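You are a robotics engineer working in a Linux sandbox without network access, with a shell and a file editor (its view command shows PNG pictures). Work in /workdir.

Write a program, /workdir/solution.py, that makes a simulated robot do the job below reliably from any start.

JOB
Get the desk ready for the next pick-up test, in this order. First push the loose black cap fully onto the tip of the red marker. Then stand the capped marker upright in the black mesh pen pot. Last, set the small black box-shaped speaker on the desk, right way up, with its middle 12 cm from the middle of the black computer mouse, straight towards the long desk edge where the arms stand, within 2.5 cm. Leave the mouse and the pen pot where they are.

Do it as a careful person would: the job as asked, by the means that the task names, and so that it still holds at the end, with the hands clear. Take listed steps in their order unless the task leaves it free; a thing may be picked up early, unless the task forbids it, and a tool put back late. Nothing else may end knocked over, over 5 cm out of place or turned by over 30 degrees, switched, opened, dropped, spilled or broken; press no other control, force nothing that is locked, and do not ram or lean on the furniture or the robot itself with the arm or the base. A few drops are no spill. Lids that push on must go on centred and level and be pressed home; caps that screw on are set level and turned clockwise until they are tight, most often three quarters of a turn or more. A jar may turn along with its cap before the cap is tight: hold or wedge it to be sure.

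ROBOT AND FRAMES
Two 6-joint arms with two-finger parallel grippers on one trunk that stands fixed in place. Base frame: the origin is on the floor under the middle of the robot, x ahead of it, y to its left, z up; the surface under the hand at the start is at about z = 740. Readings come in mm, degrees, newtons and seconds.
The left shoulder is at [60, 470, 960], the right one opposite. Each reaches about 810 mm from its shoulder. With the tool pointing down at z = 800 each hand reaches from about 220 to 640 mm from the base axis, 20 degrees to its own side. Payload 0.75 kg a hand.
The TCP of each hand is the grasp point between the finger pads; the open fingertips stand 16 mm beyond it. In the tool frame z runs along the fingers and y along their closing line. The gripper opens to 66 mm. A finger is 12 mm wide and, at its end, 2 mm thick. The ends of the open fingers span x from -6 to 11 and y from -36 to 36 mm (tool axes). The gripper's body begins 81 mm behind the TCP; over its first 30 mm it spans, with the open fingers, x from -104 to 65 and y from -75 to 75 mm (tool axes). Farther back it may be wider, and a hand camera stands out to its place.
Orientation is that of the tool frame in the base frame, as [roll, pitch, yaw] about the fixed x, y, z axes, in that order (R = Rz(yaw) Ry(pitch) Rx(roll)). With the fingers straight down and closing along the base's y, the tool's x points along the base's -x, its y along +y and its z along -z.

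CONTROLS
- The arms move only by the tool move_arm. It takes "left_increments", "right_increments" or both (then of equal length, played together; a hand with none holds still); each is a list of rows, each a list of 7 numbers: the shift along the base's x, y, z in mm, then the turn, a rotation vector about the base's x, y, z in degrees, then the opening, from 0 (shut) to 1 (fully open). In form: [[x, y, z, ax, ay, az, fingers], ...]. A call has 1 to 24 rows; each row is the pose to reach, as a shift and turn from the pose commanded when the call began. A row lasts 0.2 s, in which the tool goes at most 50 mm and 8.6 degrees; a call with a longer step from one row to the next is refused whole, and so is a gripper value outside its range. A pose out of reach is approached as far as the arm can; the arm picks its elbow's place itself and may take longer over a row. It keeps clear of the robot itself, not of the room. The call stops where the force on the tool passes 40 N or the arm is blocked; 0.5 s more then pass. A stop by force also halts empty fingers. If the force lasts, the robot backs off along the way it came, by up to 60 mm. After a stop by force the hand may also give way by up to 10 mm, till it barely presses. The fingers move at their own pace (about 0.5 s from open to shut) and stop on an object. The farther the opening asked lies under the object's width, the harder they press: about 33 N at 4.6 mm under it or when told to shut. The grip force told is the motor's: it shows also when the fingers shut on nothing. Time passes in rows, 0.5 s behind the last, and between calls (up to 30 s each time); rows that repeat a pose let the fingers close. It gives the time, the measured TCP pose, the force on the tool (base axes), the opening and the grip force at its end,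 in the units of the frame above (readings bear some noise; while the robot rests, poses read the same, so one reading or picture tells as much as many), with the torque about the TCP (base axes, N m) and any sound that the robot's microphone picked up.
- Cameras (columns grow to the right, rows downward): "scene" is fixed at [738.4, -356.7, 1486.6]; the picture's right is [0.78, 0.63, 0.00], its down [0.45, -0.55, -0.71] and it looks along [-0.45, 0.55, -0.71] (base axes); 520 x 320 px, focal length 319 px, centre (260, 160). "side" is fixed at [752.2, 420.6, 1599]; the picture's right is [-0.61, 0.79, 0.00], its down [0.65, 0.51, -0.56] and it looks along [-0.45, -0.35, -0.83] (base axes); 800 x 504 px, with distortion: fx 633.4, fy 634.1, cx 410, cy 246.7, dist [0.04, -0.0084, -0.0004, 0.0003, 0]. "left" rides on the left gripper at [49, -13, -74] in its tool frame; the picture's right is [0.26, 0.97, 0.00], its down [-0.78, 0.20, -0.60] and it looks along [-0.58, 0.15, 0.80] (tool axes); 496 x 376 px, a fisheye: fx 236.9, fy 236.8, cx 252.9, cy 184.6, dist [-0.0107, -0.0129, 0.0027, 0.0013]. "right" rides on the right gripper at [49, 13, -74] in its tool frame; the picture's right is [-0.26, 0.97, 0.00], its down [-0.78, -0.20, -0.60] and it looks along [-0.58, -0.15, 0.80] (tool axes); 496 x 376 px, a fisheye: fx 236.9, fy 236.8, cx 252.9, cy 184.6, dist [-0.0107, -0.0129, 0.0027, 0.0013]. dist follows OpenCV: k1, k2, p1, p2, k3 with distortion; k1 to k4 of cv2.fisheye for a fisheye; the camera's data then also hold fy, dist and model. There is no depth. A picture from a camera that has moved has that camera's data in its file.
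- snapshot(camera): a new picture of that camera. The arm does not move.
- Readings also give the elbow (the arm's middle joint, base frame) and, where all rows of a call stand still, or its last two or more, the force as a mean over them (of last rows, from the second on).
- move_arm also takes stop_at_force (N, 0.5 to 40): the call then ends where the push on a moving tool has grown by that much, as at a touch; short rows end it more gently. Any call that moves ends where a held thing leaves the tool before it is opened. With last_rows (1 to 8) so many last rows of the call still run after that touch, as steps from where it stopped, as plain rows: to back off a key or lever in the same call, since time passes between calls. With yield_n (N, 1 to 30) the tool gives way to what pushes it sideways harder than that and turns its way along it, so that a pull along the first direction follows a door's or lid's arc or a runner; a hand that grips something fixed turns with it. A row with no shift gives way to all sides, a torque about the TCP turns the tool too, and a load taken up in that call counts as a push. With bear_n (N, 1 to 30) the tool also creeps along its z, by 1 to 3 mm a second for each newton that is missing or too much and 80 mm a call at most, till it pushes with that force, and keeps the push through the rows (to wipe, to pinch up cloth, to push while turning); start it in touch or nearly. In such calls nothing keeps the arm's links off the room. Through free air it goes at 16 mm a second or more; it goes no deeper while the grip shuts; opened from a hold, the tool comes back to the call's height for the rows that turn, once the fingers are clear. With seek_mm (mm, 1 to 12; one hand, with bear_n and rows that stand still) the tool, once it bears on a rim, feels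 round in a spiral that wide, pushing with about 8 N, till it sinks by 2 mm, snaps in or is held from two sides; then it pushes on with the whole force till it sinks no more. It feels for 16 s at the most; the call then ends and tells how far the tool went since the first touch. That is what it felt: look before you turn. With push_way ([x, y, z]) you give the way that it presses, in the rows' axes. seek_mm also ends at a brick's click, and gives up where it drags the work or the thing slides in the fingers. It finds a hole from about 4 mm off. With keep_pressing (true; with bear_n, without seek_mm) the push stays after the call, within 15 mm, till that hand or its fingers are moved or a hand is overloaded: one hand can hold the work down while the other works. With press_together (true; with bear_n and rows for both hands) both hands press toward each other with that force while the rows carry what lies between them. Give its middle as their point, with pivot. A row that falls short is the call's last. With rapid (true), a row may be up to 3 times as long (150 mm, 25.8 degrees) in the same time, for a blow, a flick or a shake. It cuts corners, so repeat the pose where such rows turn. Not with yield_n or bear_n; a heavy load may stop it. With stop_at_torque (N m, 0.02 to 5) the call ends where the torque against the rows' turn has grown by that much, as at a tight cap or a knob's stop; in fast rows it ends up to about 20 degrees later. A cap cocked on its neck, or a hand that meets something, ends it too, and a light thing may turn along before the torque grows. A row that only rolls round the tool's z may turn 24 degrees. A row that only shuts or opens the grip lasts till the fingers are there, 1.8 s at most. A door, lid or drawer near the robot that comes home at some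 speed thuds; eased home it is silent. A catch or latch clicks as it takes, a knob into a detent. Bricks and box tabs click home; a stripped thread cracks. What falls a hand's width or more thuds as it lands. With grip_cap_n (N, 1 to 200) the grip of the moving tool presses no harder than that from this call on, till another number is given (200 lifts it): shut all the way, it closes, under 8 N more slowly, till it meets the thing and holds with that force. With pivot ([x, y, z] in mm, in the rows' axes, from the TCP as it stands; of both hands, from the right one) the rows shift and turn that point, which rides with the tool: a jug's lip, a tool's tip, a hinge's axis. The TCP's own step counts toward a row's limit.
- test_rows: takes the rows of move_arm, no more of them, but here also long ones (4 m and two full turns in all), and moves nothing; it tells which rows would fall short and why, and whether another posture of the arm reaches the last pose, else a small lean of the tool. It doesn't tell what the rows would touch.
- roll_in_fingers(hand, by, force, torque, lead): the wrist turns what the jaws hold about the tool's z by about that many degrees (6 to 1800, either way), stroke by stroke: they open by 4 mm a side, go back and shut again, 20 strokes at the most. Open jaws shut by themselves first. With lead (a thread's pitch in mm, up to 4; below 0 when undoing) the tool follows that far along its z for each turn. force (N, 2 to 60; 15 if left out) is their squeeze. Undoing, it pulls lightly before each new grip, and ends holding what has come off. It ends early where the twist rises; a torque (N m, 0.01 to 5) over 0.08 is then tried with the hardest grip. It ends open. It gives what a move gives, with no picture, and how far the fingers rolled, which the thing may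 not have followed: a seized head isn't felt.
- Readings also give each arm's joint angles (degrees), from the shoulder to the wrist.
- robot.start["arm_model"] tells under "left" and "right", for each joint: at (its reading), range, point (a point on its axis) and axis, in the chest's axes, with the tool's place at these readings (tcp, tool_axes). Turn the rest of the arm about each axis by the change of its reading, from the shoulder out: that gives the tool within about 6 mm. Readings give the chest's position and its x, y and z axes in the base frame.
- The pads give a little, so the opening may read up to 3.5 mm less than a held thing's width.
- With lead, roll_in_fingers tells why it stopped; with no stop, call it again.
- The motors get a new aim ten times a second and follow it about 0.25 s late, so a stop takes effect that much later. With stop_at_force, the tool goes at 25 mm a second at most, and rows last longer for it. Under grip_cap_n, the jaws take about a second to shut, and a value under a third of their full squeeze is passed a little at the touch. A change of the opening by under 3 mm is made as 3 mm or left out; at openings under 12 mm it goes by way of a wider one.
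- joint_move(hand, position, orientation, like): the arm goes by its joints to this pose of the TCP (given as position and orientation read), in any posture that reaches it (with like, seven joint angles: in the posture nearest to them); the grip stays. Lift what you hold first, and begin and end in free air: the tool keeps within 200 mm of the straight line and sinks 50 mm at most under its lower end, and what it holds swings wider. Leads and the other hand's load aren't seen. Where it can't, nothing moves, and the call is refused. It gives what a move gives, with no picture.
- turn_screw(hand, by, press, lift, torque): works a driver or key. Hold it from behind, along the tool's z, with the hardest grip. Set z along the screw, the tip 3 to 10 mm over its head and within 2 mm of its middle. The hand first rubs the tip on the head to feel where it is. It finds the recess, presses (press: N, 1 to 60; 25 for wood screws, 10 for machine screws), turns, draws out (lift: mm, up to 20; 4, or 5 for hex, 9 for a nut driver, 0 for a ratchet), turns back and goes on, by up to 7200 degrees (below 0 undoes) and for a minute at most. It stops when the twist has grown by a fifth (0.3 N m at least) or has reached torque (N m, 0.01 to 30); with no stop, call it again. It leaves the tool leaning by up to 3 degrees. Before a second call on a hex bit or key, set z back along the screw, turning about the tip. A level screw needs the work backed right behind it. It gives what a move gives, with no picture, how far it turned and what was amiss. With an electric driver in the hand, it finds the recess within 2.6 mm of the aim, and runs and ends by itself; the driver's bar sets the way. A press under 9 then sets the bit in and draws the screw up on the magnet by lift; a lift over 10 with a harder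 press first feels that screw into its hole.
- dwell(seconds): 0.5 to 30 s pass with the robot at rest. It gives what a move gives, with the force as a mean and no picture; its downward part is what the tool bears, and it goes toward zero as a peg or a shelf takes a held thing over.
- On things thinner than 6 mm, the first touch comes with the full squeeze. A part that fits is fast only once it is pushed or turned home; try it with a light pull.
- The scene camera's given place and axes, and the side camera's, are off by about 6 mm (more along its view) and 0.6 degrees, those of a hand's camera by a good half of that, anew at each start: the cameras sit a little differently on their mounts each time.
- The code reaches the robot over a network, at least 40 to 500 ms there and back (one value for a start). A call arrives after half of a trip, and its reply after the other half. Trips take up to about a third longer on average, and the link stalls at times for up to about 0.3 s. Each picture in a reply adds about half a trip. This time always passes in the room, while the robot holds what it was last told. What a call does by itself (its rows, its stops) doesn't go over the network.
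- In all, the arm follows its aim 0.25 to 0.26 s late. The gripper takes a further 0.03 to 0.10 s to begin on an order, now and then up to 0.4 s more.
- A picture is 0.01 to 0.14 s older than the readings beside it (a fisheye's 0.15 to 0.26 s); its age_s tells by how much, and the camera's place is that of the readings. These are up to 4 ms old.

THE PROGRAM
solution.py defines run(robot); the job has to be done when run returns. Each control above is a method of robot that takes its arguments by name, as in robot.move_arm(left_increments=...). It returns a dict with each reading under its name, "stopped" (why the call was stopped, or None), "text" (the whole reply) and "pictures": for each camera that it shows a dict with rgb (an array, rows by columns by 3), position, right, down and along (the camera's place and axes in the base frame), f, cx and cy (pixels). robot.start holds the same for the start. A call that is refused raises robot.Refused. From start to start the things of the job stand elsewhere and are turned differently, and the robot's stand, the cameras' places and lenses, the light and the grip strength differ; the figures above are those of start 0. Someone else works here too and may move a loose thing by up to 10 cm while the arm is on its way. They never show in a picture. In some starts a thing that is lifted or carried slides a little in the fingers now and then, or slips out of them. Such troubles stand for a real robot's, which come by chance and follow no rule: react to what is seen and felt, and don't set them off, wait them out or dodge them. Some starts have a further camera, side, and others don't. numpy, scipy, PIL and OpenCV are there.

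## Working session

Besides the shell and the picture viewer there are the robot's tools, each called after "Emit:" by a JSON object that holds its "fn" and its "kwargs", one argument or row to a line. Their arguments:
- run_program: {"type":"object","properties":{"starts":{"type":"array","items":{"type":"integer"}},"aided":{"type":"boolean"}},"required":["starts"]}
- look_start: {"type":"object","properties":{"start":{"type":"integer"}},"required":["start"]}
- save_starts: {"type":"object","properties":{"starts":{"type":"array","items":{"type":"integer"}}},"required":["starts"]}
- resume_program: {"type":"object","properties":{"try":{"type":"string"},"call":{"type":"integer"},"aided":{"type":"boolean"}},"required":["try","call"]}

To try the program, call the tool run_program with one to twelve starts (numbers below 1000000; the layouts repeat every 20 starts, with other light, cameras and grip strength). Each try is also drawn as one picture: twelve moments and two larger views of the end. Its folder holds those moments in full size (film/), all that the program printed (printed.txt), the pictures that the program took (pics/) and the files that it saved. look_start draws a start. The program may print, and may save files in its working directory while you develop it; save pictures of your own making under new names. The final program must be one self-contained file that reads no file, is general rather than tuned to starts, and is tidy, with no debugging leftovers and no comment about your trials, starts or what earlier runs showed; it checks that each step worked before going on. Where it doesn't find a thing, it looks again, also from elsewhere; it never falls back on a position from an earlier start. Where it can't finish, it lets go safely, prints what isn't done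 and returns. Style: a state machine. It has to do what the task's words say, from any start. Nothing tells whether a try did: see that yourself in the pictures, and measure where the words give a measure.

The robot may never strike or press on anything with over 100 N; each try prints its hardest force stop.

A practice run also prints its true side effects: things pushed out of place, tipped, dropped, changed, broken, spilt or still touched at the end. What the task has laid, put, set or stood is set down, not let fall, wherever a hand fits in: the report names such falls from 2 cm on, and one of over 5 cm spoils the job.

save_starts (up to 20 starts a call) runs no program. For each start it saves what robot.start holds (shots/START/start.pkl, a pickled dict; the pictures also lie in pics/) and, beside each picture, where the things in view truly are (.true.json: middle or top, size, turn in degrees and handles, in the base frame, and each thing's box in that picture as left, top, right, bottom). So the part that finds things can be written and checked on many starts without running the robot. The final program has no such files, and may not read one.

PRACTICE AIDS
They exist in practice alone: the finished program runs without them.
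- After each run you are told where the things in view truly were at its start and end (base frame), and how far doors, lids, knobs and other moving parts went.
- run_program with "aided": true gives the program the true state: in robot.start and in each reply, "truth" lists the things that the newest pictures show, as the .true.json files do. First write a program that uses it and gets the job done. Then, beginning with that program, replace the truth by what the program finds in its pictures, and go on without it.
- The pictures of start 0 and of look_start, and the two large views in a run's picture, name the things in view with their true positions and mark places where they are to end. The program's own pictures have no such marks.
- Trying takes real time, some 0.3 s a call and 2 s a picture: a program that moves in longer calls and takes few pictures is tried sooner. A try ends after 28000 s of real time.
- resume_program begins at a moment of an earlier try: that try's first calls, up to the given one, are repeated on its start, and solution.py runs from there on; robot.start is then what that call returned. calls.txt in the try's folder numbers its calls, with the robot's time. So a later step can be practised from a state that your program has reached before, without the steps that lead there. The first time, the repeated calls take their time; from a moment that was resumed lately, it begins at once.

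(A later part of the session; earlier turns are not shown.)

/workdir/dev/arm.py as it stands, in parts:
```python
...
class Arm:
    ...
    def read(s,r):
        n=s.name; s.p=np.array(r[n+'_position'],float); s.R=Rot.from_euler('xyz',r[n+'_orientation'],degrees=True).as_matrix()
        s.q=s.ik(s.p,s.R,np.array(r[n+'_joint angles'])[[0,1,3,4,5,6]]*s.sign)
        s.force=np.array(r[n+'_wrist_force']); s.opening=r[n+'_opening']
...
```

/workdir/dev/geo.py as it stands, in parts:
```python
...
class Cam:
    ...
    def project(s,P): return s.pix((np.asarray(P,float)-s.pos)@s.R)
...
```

Emit:
{"fn": "resume_program", "kwargs": {
  "try": "006_start3",
  "call": 100,
  "aided": true
}}

```text
start 3: the program ran to its end; ended at 119 s after 25 calls; force stops 0; side effects: red marker is still touched; red marker/cap is still touched; picture: runs/010_start3/film.png
truly, at the start (base frame, mm): red marker middle [413.0, 0.0, 746.0], turned -90.0 degrees; pen pot middle [324.0, 212.0, 789.0], turned 33.0 degrees; small speaker middle [645.0, 99.0, 750.0], turned -97.0 degrees; desk top [595.0, -350.0, 740.0], turned -90.0 degrees; computer mouse middle [637.0, -137.0, 760.0], turned -89.0 degrees; red marker cap middle [500.0, -20.0, 765.0], turned -90.0 degrees
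truly, at the end (base frame, mm): red marker middle [299.0, -12.0, 952.0], turned -58.0 degrees; pen pot middle [324.0, 212.0, 789.0], turned 33.0 degrees; small speaker middle [645.0, 99.0, 750.0], turned -97.0 degrees; desk top [595.0, -350.0, 740.0], turned -90.0 degrees; computer mouse middle [637.0, -137.0, 760.0], turned -89.0 degrees; red marker cap middle [335.0, 14.0, 976.0], turned -70.0 degrees; main mouse button middle [663.0, -124.0, 763.0], turned to -0.0 degrees (shut 0.0, open 2.0); mouse mat middle [520.0, 320.0, 742.0], turned -87.0 degrees; scroll wheel middle [668.0, -136.0, 761.0], turned to -0.0 degrees (shut 0.0, open 360.0); menu mouse button middle [667.0, -149.0, 762.0], turned to -0.0 degrees (shut 0.0, open 2.0)
truly, parts that move: main mouse button turns from 0 (shut) to 2 (open) degrees: -0 at the start, -0 to -0 on the way, -0 at the end; scroll wheel turns from 0 (shut) to 360 (open) degrees: -0 at the start, -0 to -0 on the way, -0 at the end; menu mouse button turns from 0 (shut) to 2 (open) degrees: -0 at the start, -0 to -0 on the way, -0 at the end
-0.7] lag [-1.5 -1.8 -0.7 -2.5 -0.   0.7] tau [ 3.8  5.4  8.1  3.   1.1 -0.1]
24 {'stopped': None} F 18.7 -20.4
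    l dq [-4.  -1.2  4.6 -2.5 -3.5  3.4] lag [-3.   2.5  0.2  0.9  1.2 -0.9] tau [ 9.3 -4.2 -4.3 -0.8 -2.6  0.1]
    r dq [-0.4  0.1 -0.6 -0.4 -0.5 -0.1] lag [-1.7 -2.  -0.9 -2.   0.1  0.2] tau [5.7 4.9 6.6 3.  0.6 0. ]
27 {'stopped': None} F 20.1 -20.6
    l dq [-4.3 -1.   4.7 -2.6 -3.4  3.4] lag [-3.1  2.5  0.3  1.1  1.2 -0.9] tau [ 9.6 -4.9 -5.4 -1.3 -2.8  0.1]
    r dq [-0.5  0.1 -0.7 -0.3 -0.6 -0.6] lag [-1.8 -2.2 -1.  -2.4  0.1  0.7] tau [ 6.1  5.9  6.9  3.1  0.3 -0. ]
    ker [298.0, -11.0, 952.0] -58.0 62    cap [334.0, 15.0, 975.0] -69.0 62  dist 50.0
22 {'stopped': None} F 13.7 -18.2
    l dq [-4.4 -1.   4.8 -2.6 -3.2  3.2] lag [-2.3  2.2 -0.   0.9  0.8 -0.7] tau [ 6.8 -2.6 -2.5 -0.5 -1.3  0. ]
    r dq [-0.5  0.  -0.8 -0.3 -0.7 -0.6] lag [-1.4 -1.8 -0.6 -1.9  0.3  0.6] tau [ 3.6  5.5  7.   2.4  0.6 -0.2]
17 {'stopped': None} F 7.5 -5.7
    l dq [-4.4 -1.   4.7 -2.5 -3.3  3. ] lag [-1.4  1.8 -0.1  0.6  0.5 -0.5] tau [ 3.5 -1.7 -1.5 -0.2 -0.6  0.1]
    r dq [-0.4 -0.  -0.6 -0.8 -0.7  0. ] lag [-1.  -1.4 -0.4 -0.9  0.4  0. ] tau [ 3.9  2.3  1.3  1.  -1.1 -0.1]
12 {'stopped': None} F 4.1 -4.8
    l dq [-4.4 -1.1  4.7 -2.5 -3.3  3.1] lag [-0.6  1.5 -0.3  0.4  0.3 -0.6] tau [ 2.1 -0.5  0.3  0.3  0.1  0.1]
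    r dq [-0.4  0.  -0.7 -0.8 -0.6  0.1] lag [-0.6 -1.  -0.1 -0.4  0.4 -0. ] tau [ 2.3  1.3  1.3  0.7 -0.3 -0.1]
    ker [298.0, -11.0, 953.0] -58.0 62    cap [334.0, 15.0, 976.0] -70.0 62  dist 50.0
7 {'stopped': None} F -2.0 0.9
    l dq [-4.5 -1.   4.5 -2.3 -3.5  3. ] lag [ 0.2  1.  -0.4  0.   0.1 -0.5] tau [-0.4  1.   0.9  0.3 -0.1 -0. ]
    r dq [-0.5 -0.  -0.6 -0.8 -0.6  0.1] lag [-0.1 -0.5  0.2  0.1  0.5 -0.1] tau [ 1.1  0.2 -0.7  0.1 -0.9 -0. ]
2 {'stopped': None} F -5.3 3.5
    l dq [-4.6 -1.   4.5 -2.3 -3.8  2.9] lag [ 1.1  0.7 -0.6 -0.2  0.2 -0.4] tau [-2.5  1.9  2.1  0.7  1.   0.1]
    r dq [-0.5 -0.  -0.6 -0.9 -0.3  0.1] lag [ 0.3 -0.1  0.5  0.7  0.3 -0.1] tau [-0.5 -1.6 -1.5 -0.5 -0.5 -0. ]
0 {'stopped': None} F -7.5 10.7
    l dq [-4.6 -1.   4.5 -2.2 -3.8  3. ] lag [ 1.4  0.5 -0.6 -0.4  0.1 -0.5] tau [-3.3  2.4  2.1  0.7  0.6  0. ]
    r dq [-0.5 -0.1 -0.5 -0.9 -0.6  0.1] lag [ 0.5  0.1  0.5  0.9  0.6 -0.1] tau [ 0.4 -2.7 -4.9 -1.3 -1.4  0. ]
    ker [299.0, -12.0, 952.0] -58.0 62    cap [335.0, 14.0, 976.0] -70.0 62  dist 50.5
left [-167.4 -145.9 -351.   -64.4 -104.3  -10.1]
right [-144.6 -202.  -439.9  -69.3 -246.8   -8.8]
```

```bash
cd /workdir; grep -v "^    [lr] dq" runs/010_start3/printed.txt | head -20; python3 - <<'EOF'
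import pickle,numpy as np
np.set_printoptions(precision=2,suppress=True,linewidth=200)
o=pickle.load(open('runs/010_start3/k.pkl','rb'))
for h in('left','right'):
    X=np.array([x[1] for x in o if x[0]==h]); Y=np.array([x[2] for x in o if x[0]==h])
    print(h); print(np.hstack([X,Y]))
EOF
```

```text
    ker [294.0, -14.0, 947.0] -60.0 63    cap [355.0, 25.0, 982.0] -75.0 65  dist 80.4
0 {'stopped': None} F 7.2 -3.1
    ker [294.0, -14.0, 947.0] -60.0 63    cap [350.0, 21.0, 979.0] -76.0 65  dist 73.4
3 {'stopped': None} F 13.0 -9.0
6 {'stopped': None} F 17.8 -4.8
9 {'stopped': None} F 22.1 -17.9
    ker [290.0, -14.0, 944.0] -60.0 63    cap [347.0, 19.0, 975.0] -75.0 65  dist 72.8
12 {'stopped': None} F 20.0 -21.5
15 {'stopped': None} F 26.5 -27.0
18 {'stopped': None, 'heard': 'snap'} F 17.7 -17.3
    ker [296.0, -12.0, 948.0] -59.0 62    cap [332.0, 13.0, 972.0] -70.0 62  dist 50.0
21 {'stopped': None} F 18.7 -21.7
24 {'stopped': None} F 18.7 -20.4
27 {'stopped': None} F 20.1 -20.6
    ker [298.0, -11.0, 952.0] -58.0 62    cap [334.0, 15.0, 975.0] -69.0 62  dist 50.0
22 {'stopped': None} F 13.7 -18.2
17 {'stopped': None} F 7.5 -5.7
12 {'stopped': None} F 4.1 -4.8
    ker [298.0, -11.0, 953.0] -58.0 62    cap [334.0, 15.0, 976.0] -70.0 62  dist 50.0
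7 {'stopped': None} F -2.0 0.9
left
[[ 0.02 -0.07  0.25 -0.07  0.05  0.03  3.63  1.29 -3.54 -0.94 -3.09  0.03]
 [-1.16  0.27  0.26  0.35  0.17 -0.06  6.98  0.59 -4.22 -1.17 -3.71 -0.09]
 [-2.17  0.73  0.56  0.4   0.33 -0.25  9.02 -1.   -4.86 -1.04 -3.62  0.01]
 [-3.18  1.13  0.8   0.44  0.51  0.19 11.62 -1.66 -5.02 -1.12 -3.93 -0.09]
 [-3.49  1.56  0.49  0.73  1.11  0.1  10.95 -2.19 -3.63 -0.58 -3.22 -0.06]
 [-3.94  1.79  0.62  0.98  1.21 -0.28 13.38 -3.83 -6.97 -1.59 -4.73  0.  ]
 [-2.62  2.04  0.34  0.49  1.21 -0.61  8.58 -3.43 -5.03 -1.1  -2.94  0.1 ]
 [-2.95  2.26  0.23  0.87  1.23 -0.75  9.35 -3.71 -4.59 -0.92 -2.79  0.15]
 [-3.    2.47  0.21  0.86  1.22 -0.85  9.29 -4.18 -4.33 -0.79 -2.58  0.14]
 [-3.14  2.53  0.28  1.06  1.23 -0.88  9.56 -4.91 -5.42 -1.31 -2.78  0.05]
 [-2.26  2.19 -0.03  0.91  0.76 -0.69  6.78 -2.61 -2.48 -0.49 -1.34  0.05]
 [-1.44  1.81 -0.11  0.57  0.52 -0.51  3.51 -1.72 -1.46 -0.24 -0.64  0.09]
 [-0.63  1.45 -0.34  0.4   0.29 -0.61  2.15 -0.45  0.26  0.31  0.09  0.08]
 [ 0.19  1.04 -0.41  0.01  0.14 -0.5  -0.36  1.05  0.87  0.32 -0.11 -0.  ]
 [ 1.08  0.66 -0.59 -0.16  0.18 -0.43 -2.49  1.85  2.05  0.69  1.04  0.08]
 [ 1.39  0.5  -0.62 -0.36  0.06 -0.47 -3.26  2.37  2.08  0.74  0.64  0.05]]
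right
[[-0.   -0.02  0.02  0.01  0.   -0.01 -0.27 -0.74  0.93  0.22  0.87 -0.  ]
 [-0.23 -0.3  -0.13 -0.97  0.01  0.25  0.36  0.83  3.36  0.82  1.59 -0.13]
 [-0.52 -0.55 -0.44 -1.38  0.04 -0.44  2.81  0.12  0.46  0.85 -0.12  0.14]
 [-0.99 -0.82 -0.67 -1.93 -0.11 -0.04  2.84  2.73  6.13  2.12  1.4  -0.13]
 [-1.33 -1.06 -0.88 -2.46 -0.13  0.28  3.61  3.69  7.43  2.81  1.82 -0.01]
 [-1.59 -1.3  -1.06 -2.63 -0.08  0.23  3.82  4.79  9.72  3.59  2.41  0.02]
 [-1.19 -1.52 -0.71 -2.18  0.17  0.78  4.35  4.35  5.97  2.41  0.46 -0.16]
 [-1.48 -1.81 -0.73 -2.45 -0.    0.74  3.79  5.43  8.13  3.03  1.14 -0.1 ]
 [-1.71 -2.01 -0.91 -2.03  0.14  0.22  5.71  4.92  6.59  3.02  0.56  0.04]
 [-1.84 -2.23 -0.97 -2.37  0.15  0.68  6.14  5.89  6.9   3.11  0.28 -0.05]
 [-1.41 -1.79 -0.62 -1.85  0.31  0.63  3.63  5.46  7.    2.43  0.63 -0.22]
 [-1.02 -1.35 -0.45 -0.91  0.43  0.    3.92  2.27  1.31  1.05 -1.08 -0.09]
 [-0.62 -0.97 -0.09 -0.39  0.38 -0.02  2.26  1.34  1.26  0.66 -0.29 -0.09]
 [-0.13 -0.53  0.16  0.1   0.54 -0.08  1.15  0.19 -0.68  0.05 -0.95 -0.  ]
 [ 0.31 -0.13  0.47  0.73  0.31 -0.12 -0.51 -1.56 -1.55 -0.51 -0.48 -0.03]
 [ 0.54  0.08  0.49  0.94  0.59 -0.06  0.44 -2.67 -4.93 -1.35 -1.44  0.01]]
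```

```bash
cd /workdir; cat > v/o1.py <<'EOF'
exec(open('dev/base.py').read()); exec(open('dev/geo.py').read())
ims=[]
for s,c in((0,'side'),(5,'scene'),(7,'scene'),(1,'scene')):
    st=pickle.load(open(f'shots/{s}/start.pkl','rb')); cam=Cam(st['pictures'][c]); k=2 if c=='side' else 3
    im=cv2.resize(np.clip(cam.rgb.astype(float)**0.6*9.5,0,255).astype(np.uint8)[...,::-1],None,fx=k,fy=k,interpolation=cv2.INTER_CUBIC)
    def line(a,b,col):
        p=(cam.project(np.array([a,b]))+0.5)*k; cv2.line(im,tuple(p[0].astype(int)),tuple(p[1].astype(int)),col,1)
    for h in('left','right'):
        p=np.array(st[h+'_position']); R=Rot.from_euler('xyz',st[h+'_orientation'],degrees=True).as_matrix()
        C=[(x,y,z) for x in(-104,65) for y in(-75,75) for z in(-81,-111)]
        for a in C:
            for b in C:
                if sum(u!=v for u,v in zip(a,b))==1: line(p+R@a,p+R@b,(0,255,0))
        line(p+R@[0,-33,16],p+R@[0,33,16],(0,0,255)); line(p,p+R@[0,0,-200],(0,0,255)); line(p+R@[49,13*(1 if h=='right' else -1),-74],p,(255,255,0))
    for z in(740,800,830,860): line([180,-500,z],[180,500,z],(255,0,255))
    cv2.imwrite(f'v/o{s}.png',im)
EOF
python3 v/o1.py
```

```text
(no output)
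```

View /workdir/v/o0.png

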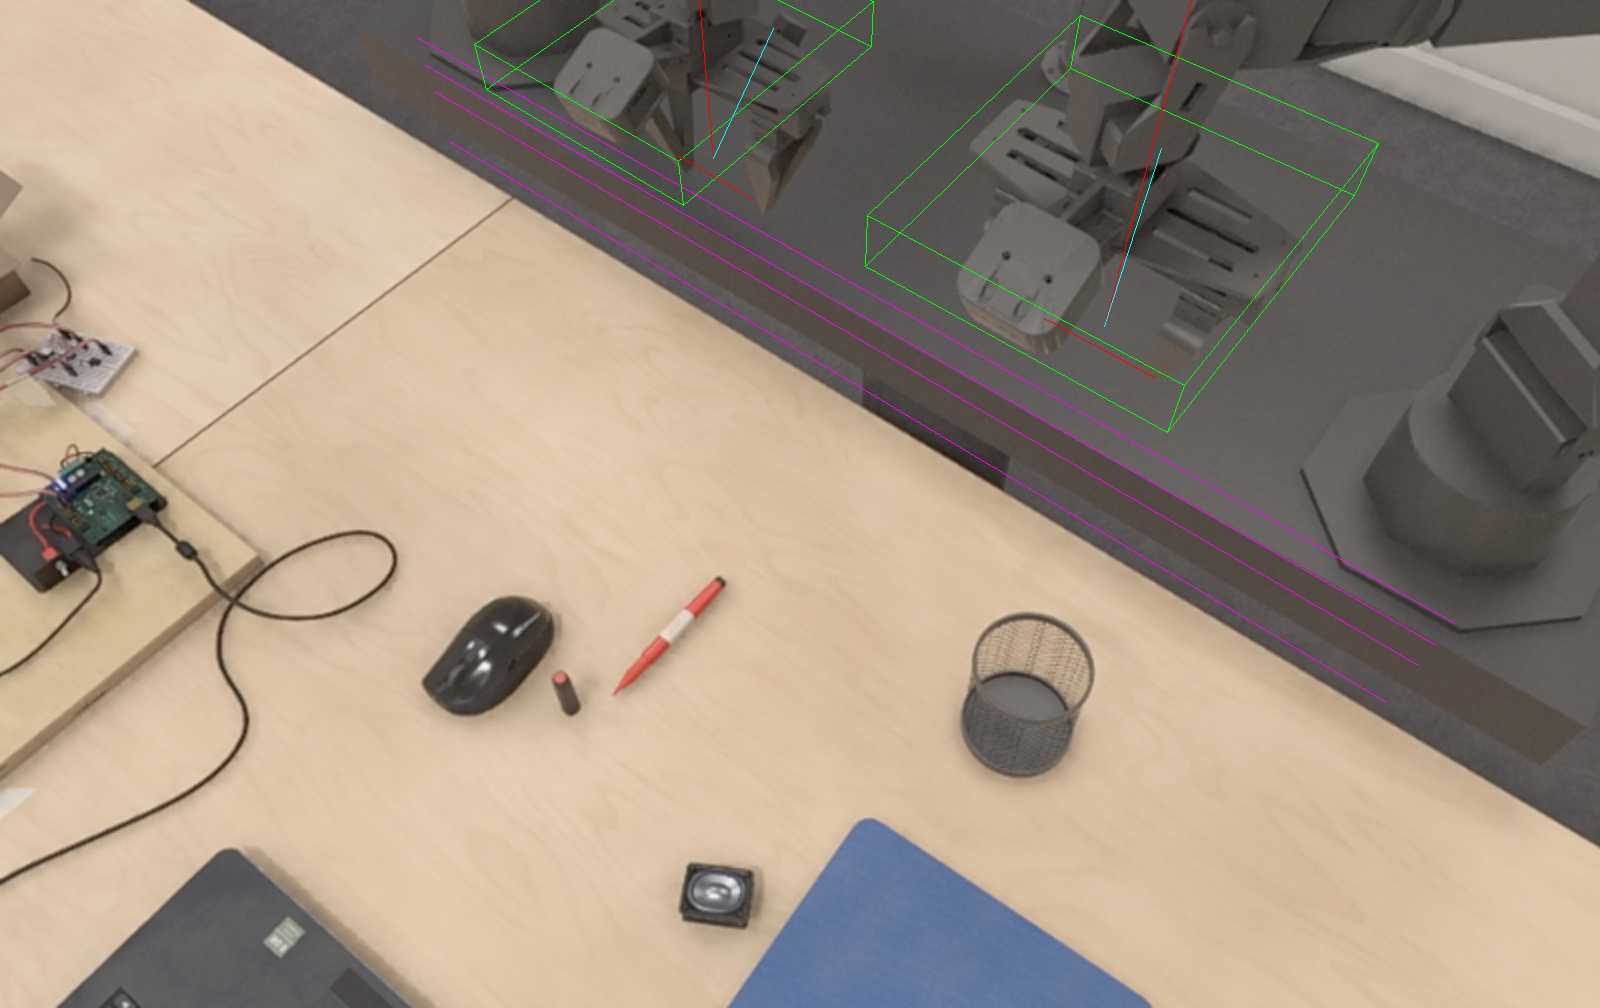

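View /workdir/v/o5.png

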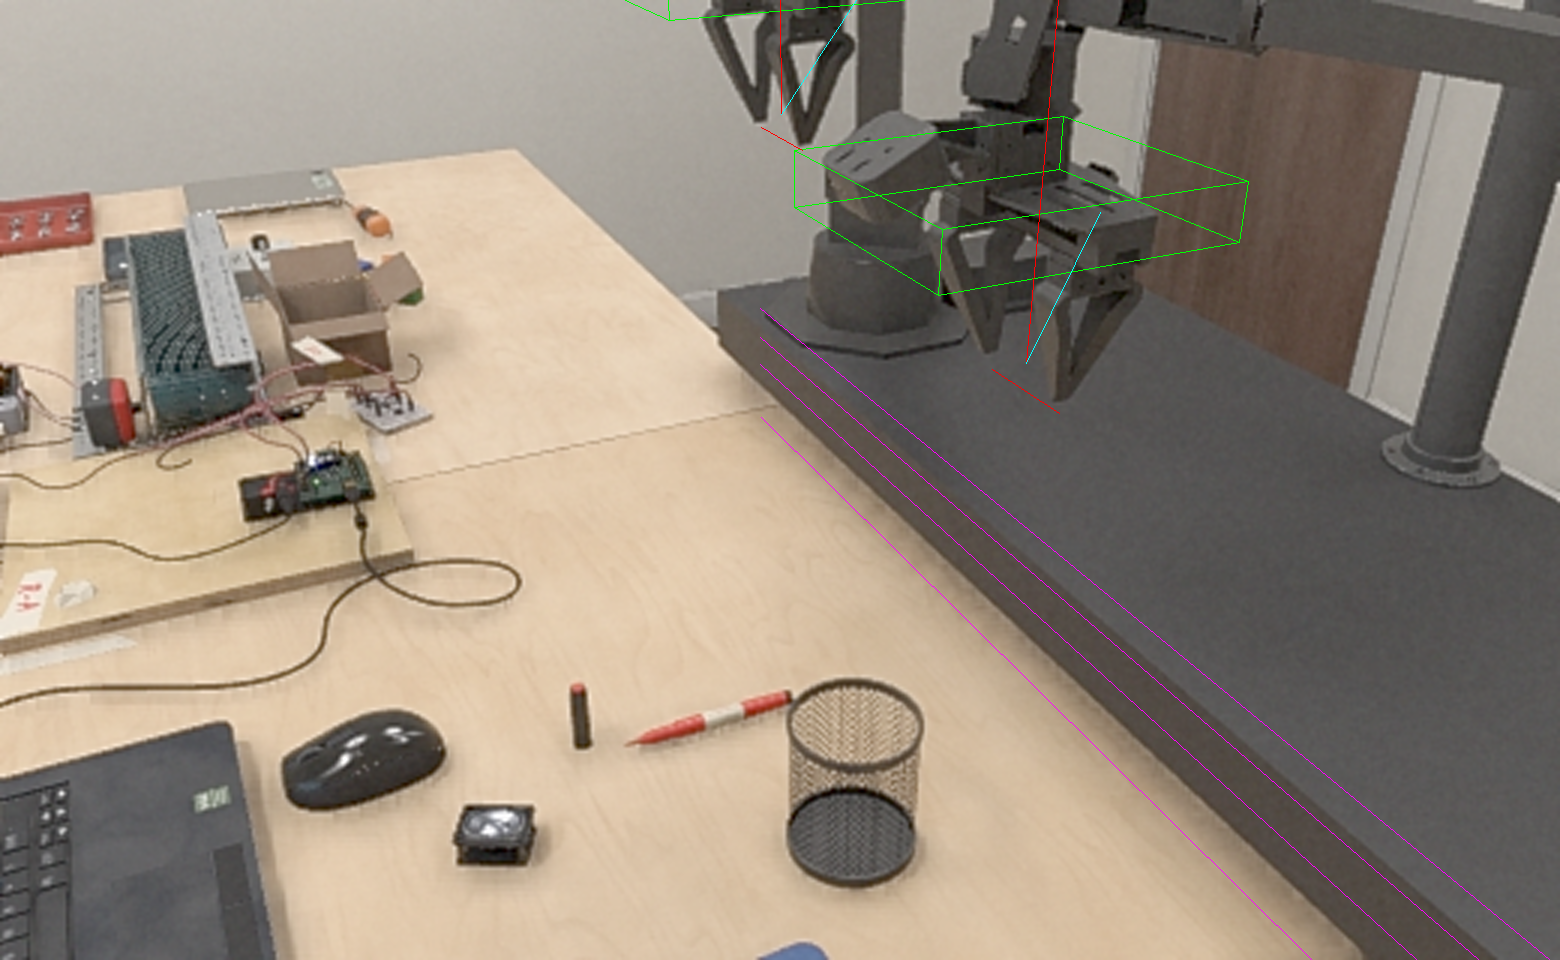

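```bash
cd /workdir; cat > v/o2.py <<'EOF'
exec(open('dev/base.py').read()); exec(open('dev/geo.py').read())
out=[]
items=[]
for s,h in((0,'left'),(9,'right')):
    st=pickle.load(open(f'shots/{s}/start.pkl','rb')); items.append((st['pictures'][h],np.array(st[h+'_position']),Rot.from_euler('xyz',st[h+'_orientation'],degrees=True).as_matrix(),66.1))
L=pickle.load(open('runs/004_start3/log.pkl','rb'))
for i,l in enumerate(L): print(i,l[0],l[1],[round(v[3],1) for v in l[3].values()])
for i in(2,5,10,15):
    l=L[i]; p,R,q,w=l[3][l[1]]; items.append((l[2],p,R,w))
SEC=[(16,-6,6,2),(-10,-9,10,14),(-40,-13,15,32),(-52,-16,22,44),(-75,-20,26,46)]
for pic,p,R,w in items:
    cam=Cam(pic); im=np.clip(cam.rgb.astype(float)**0.6*9.5,0,255).astype(np.uint8)[...,::-1].copy()
    for sg in(-1,1):
        for z,x0,x1,t in SEC:
            C=np.array([(x0,w/2,z),(x1,w/2,z),(x1,w/2+t,z),(x0,w/2+t,z),(x0,w/2,z)])*[1,sg,1]
            P=np.concatenate([np.linspace(a,b,8) for a,b in zip(C,C[1:])])
            cv2.polylines(im,[cam.project(p+P@R.T).round().astype(np.int32)],False,(0,255,0),1)
    out.append(im)
cv2.imwrite('v/a.png',np.vstack([np.hstack(out[:3]),np.hstack(out[3:])]))
EOF
python3 v/o2.py
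```

```text
0  right [66.0, 40.0]
1  right [66.0, 40.0]
2  right [66.0, 40.0]
3  right [66.0, 42.5]
4  side [66.0, 42.5]
5 shut right [66.0, 36.6]
6 lift right [66.0, 10.8]
7 lift right [66.0, 10.8]
8  scene [66.0, 10.8]
9  left [45.9, 10.5]
10  left [45.9, 10.5]
11  left [45.9, 10.5]
12  left [45.9, 10.5]
13  side [45.9, 10.5]
14 shut left [12.4, 10.5]
15 lift left [12.4, 10.5]
16  side [12.4, 10.5]
```

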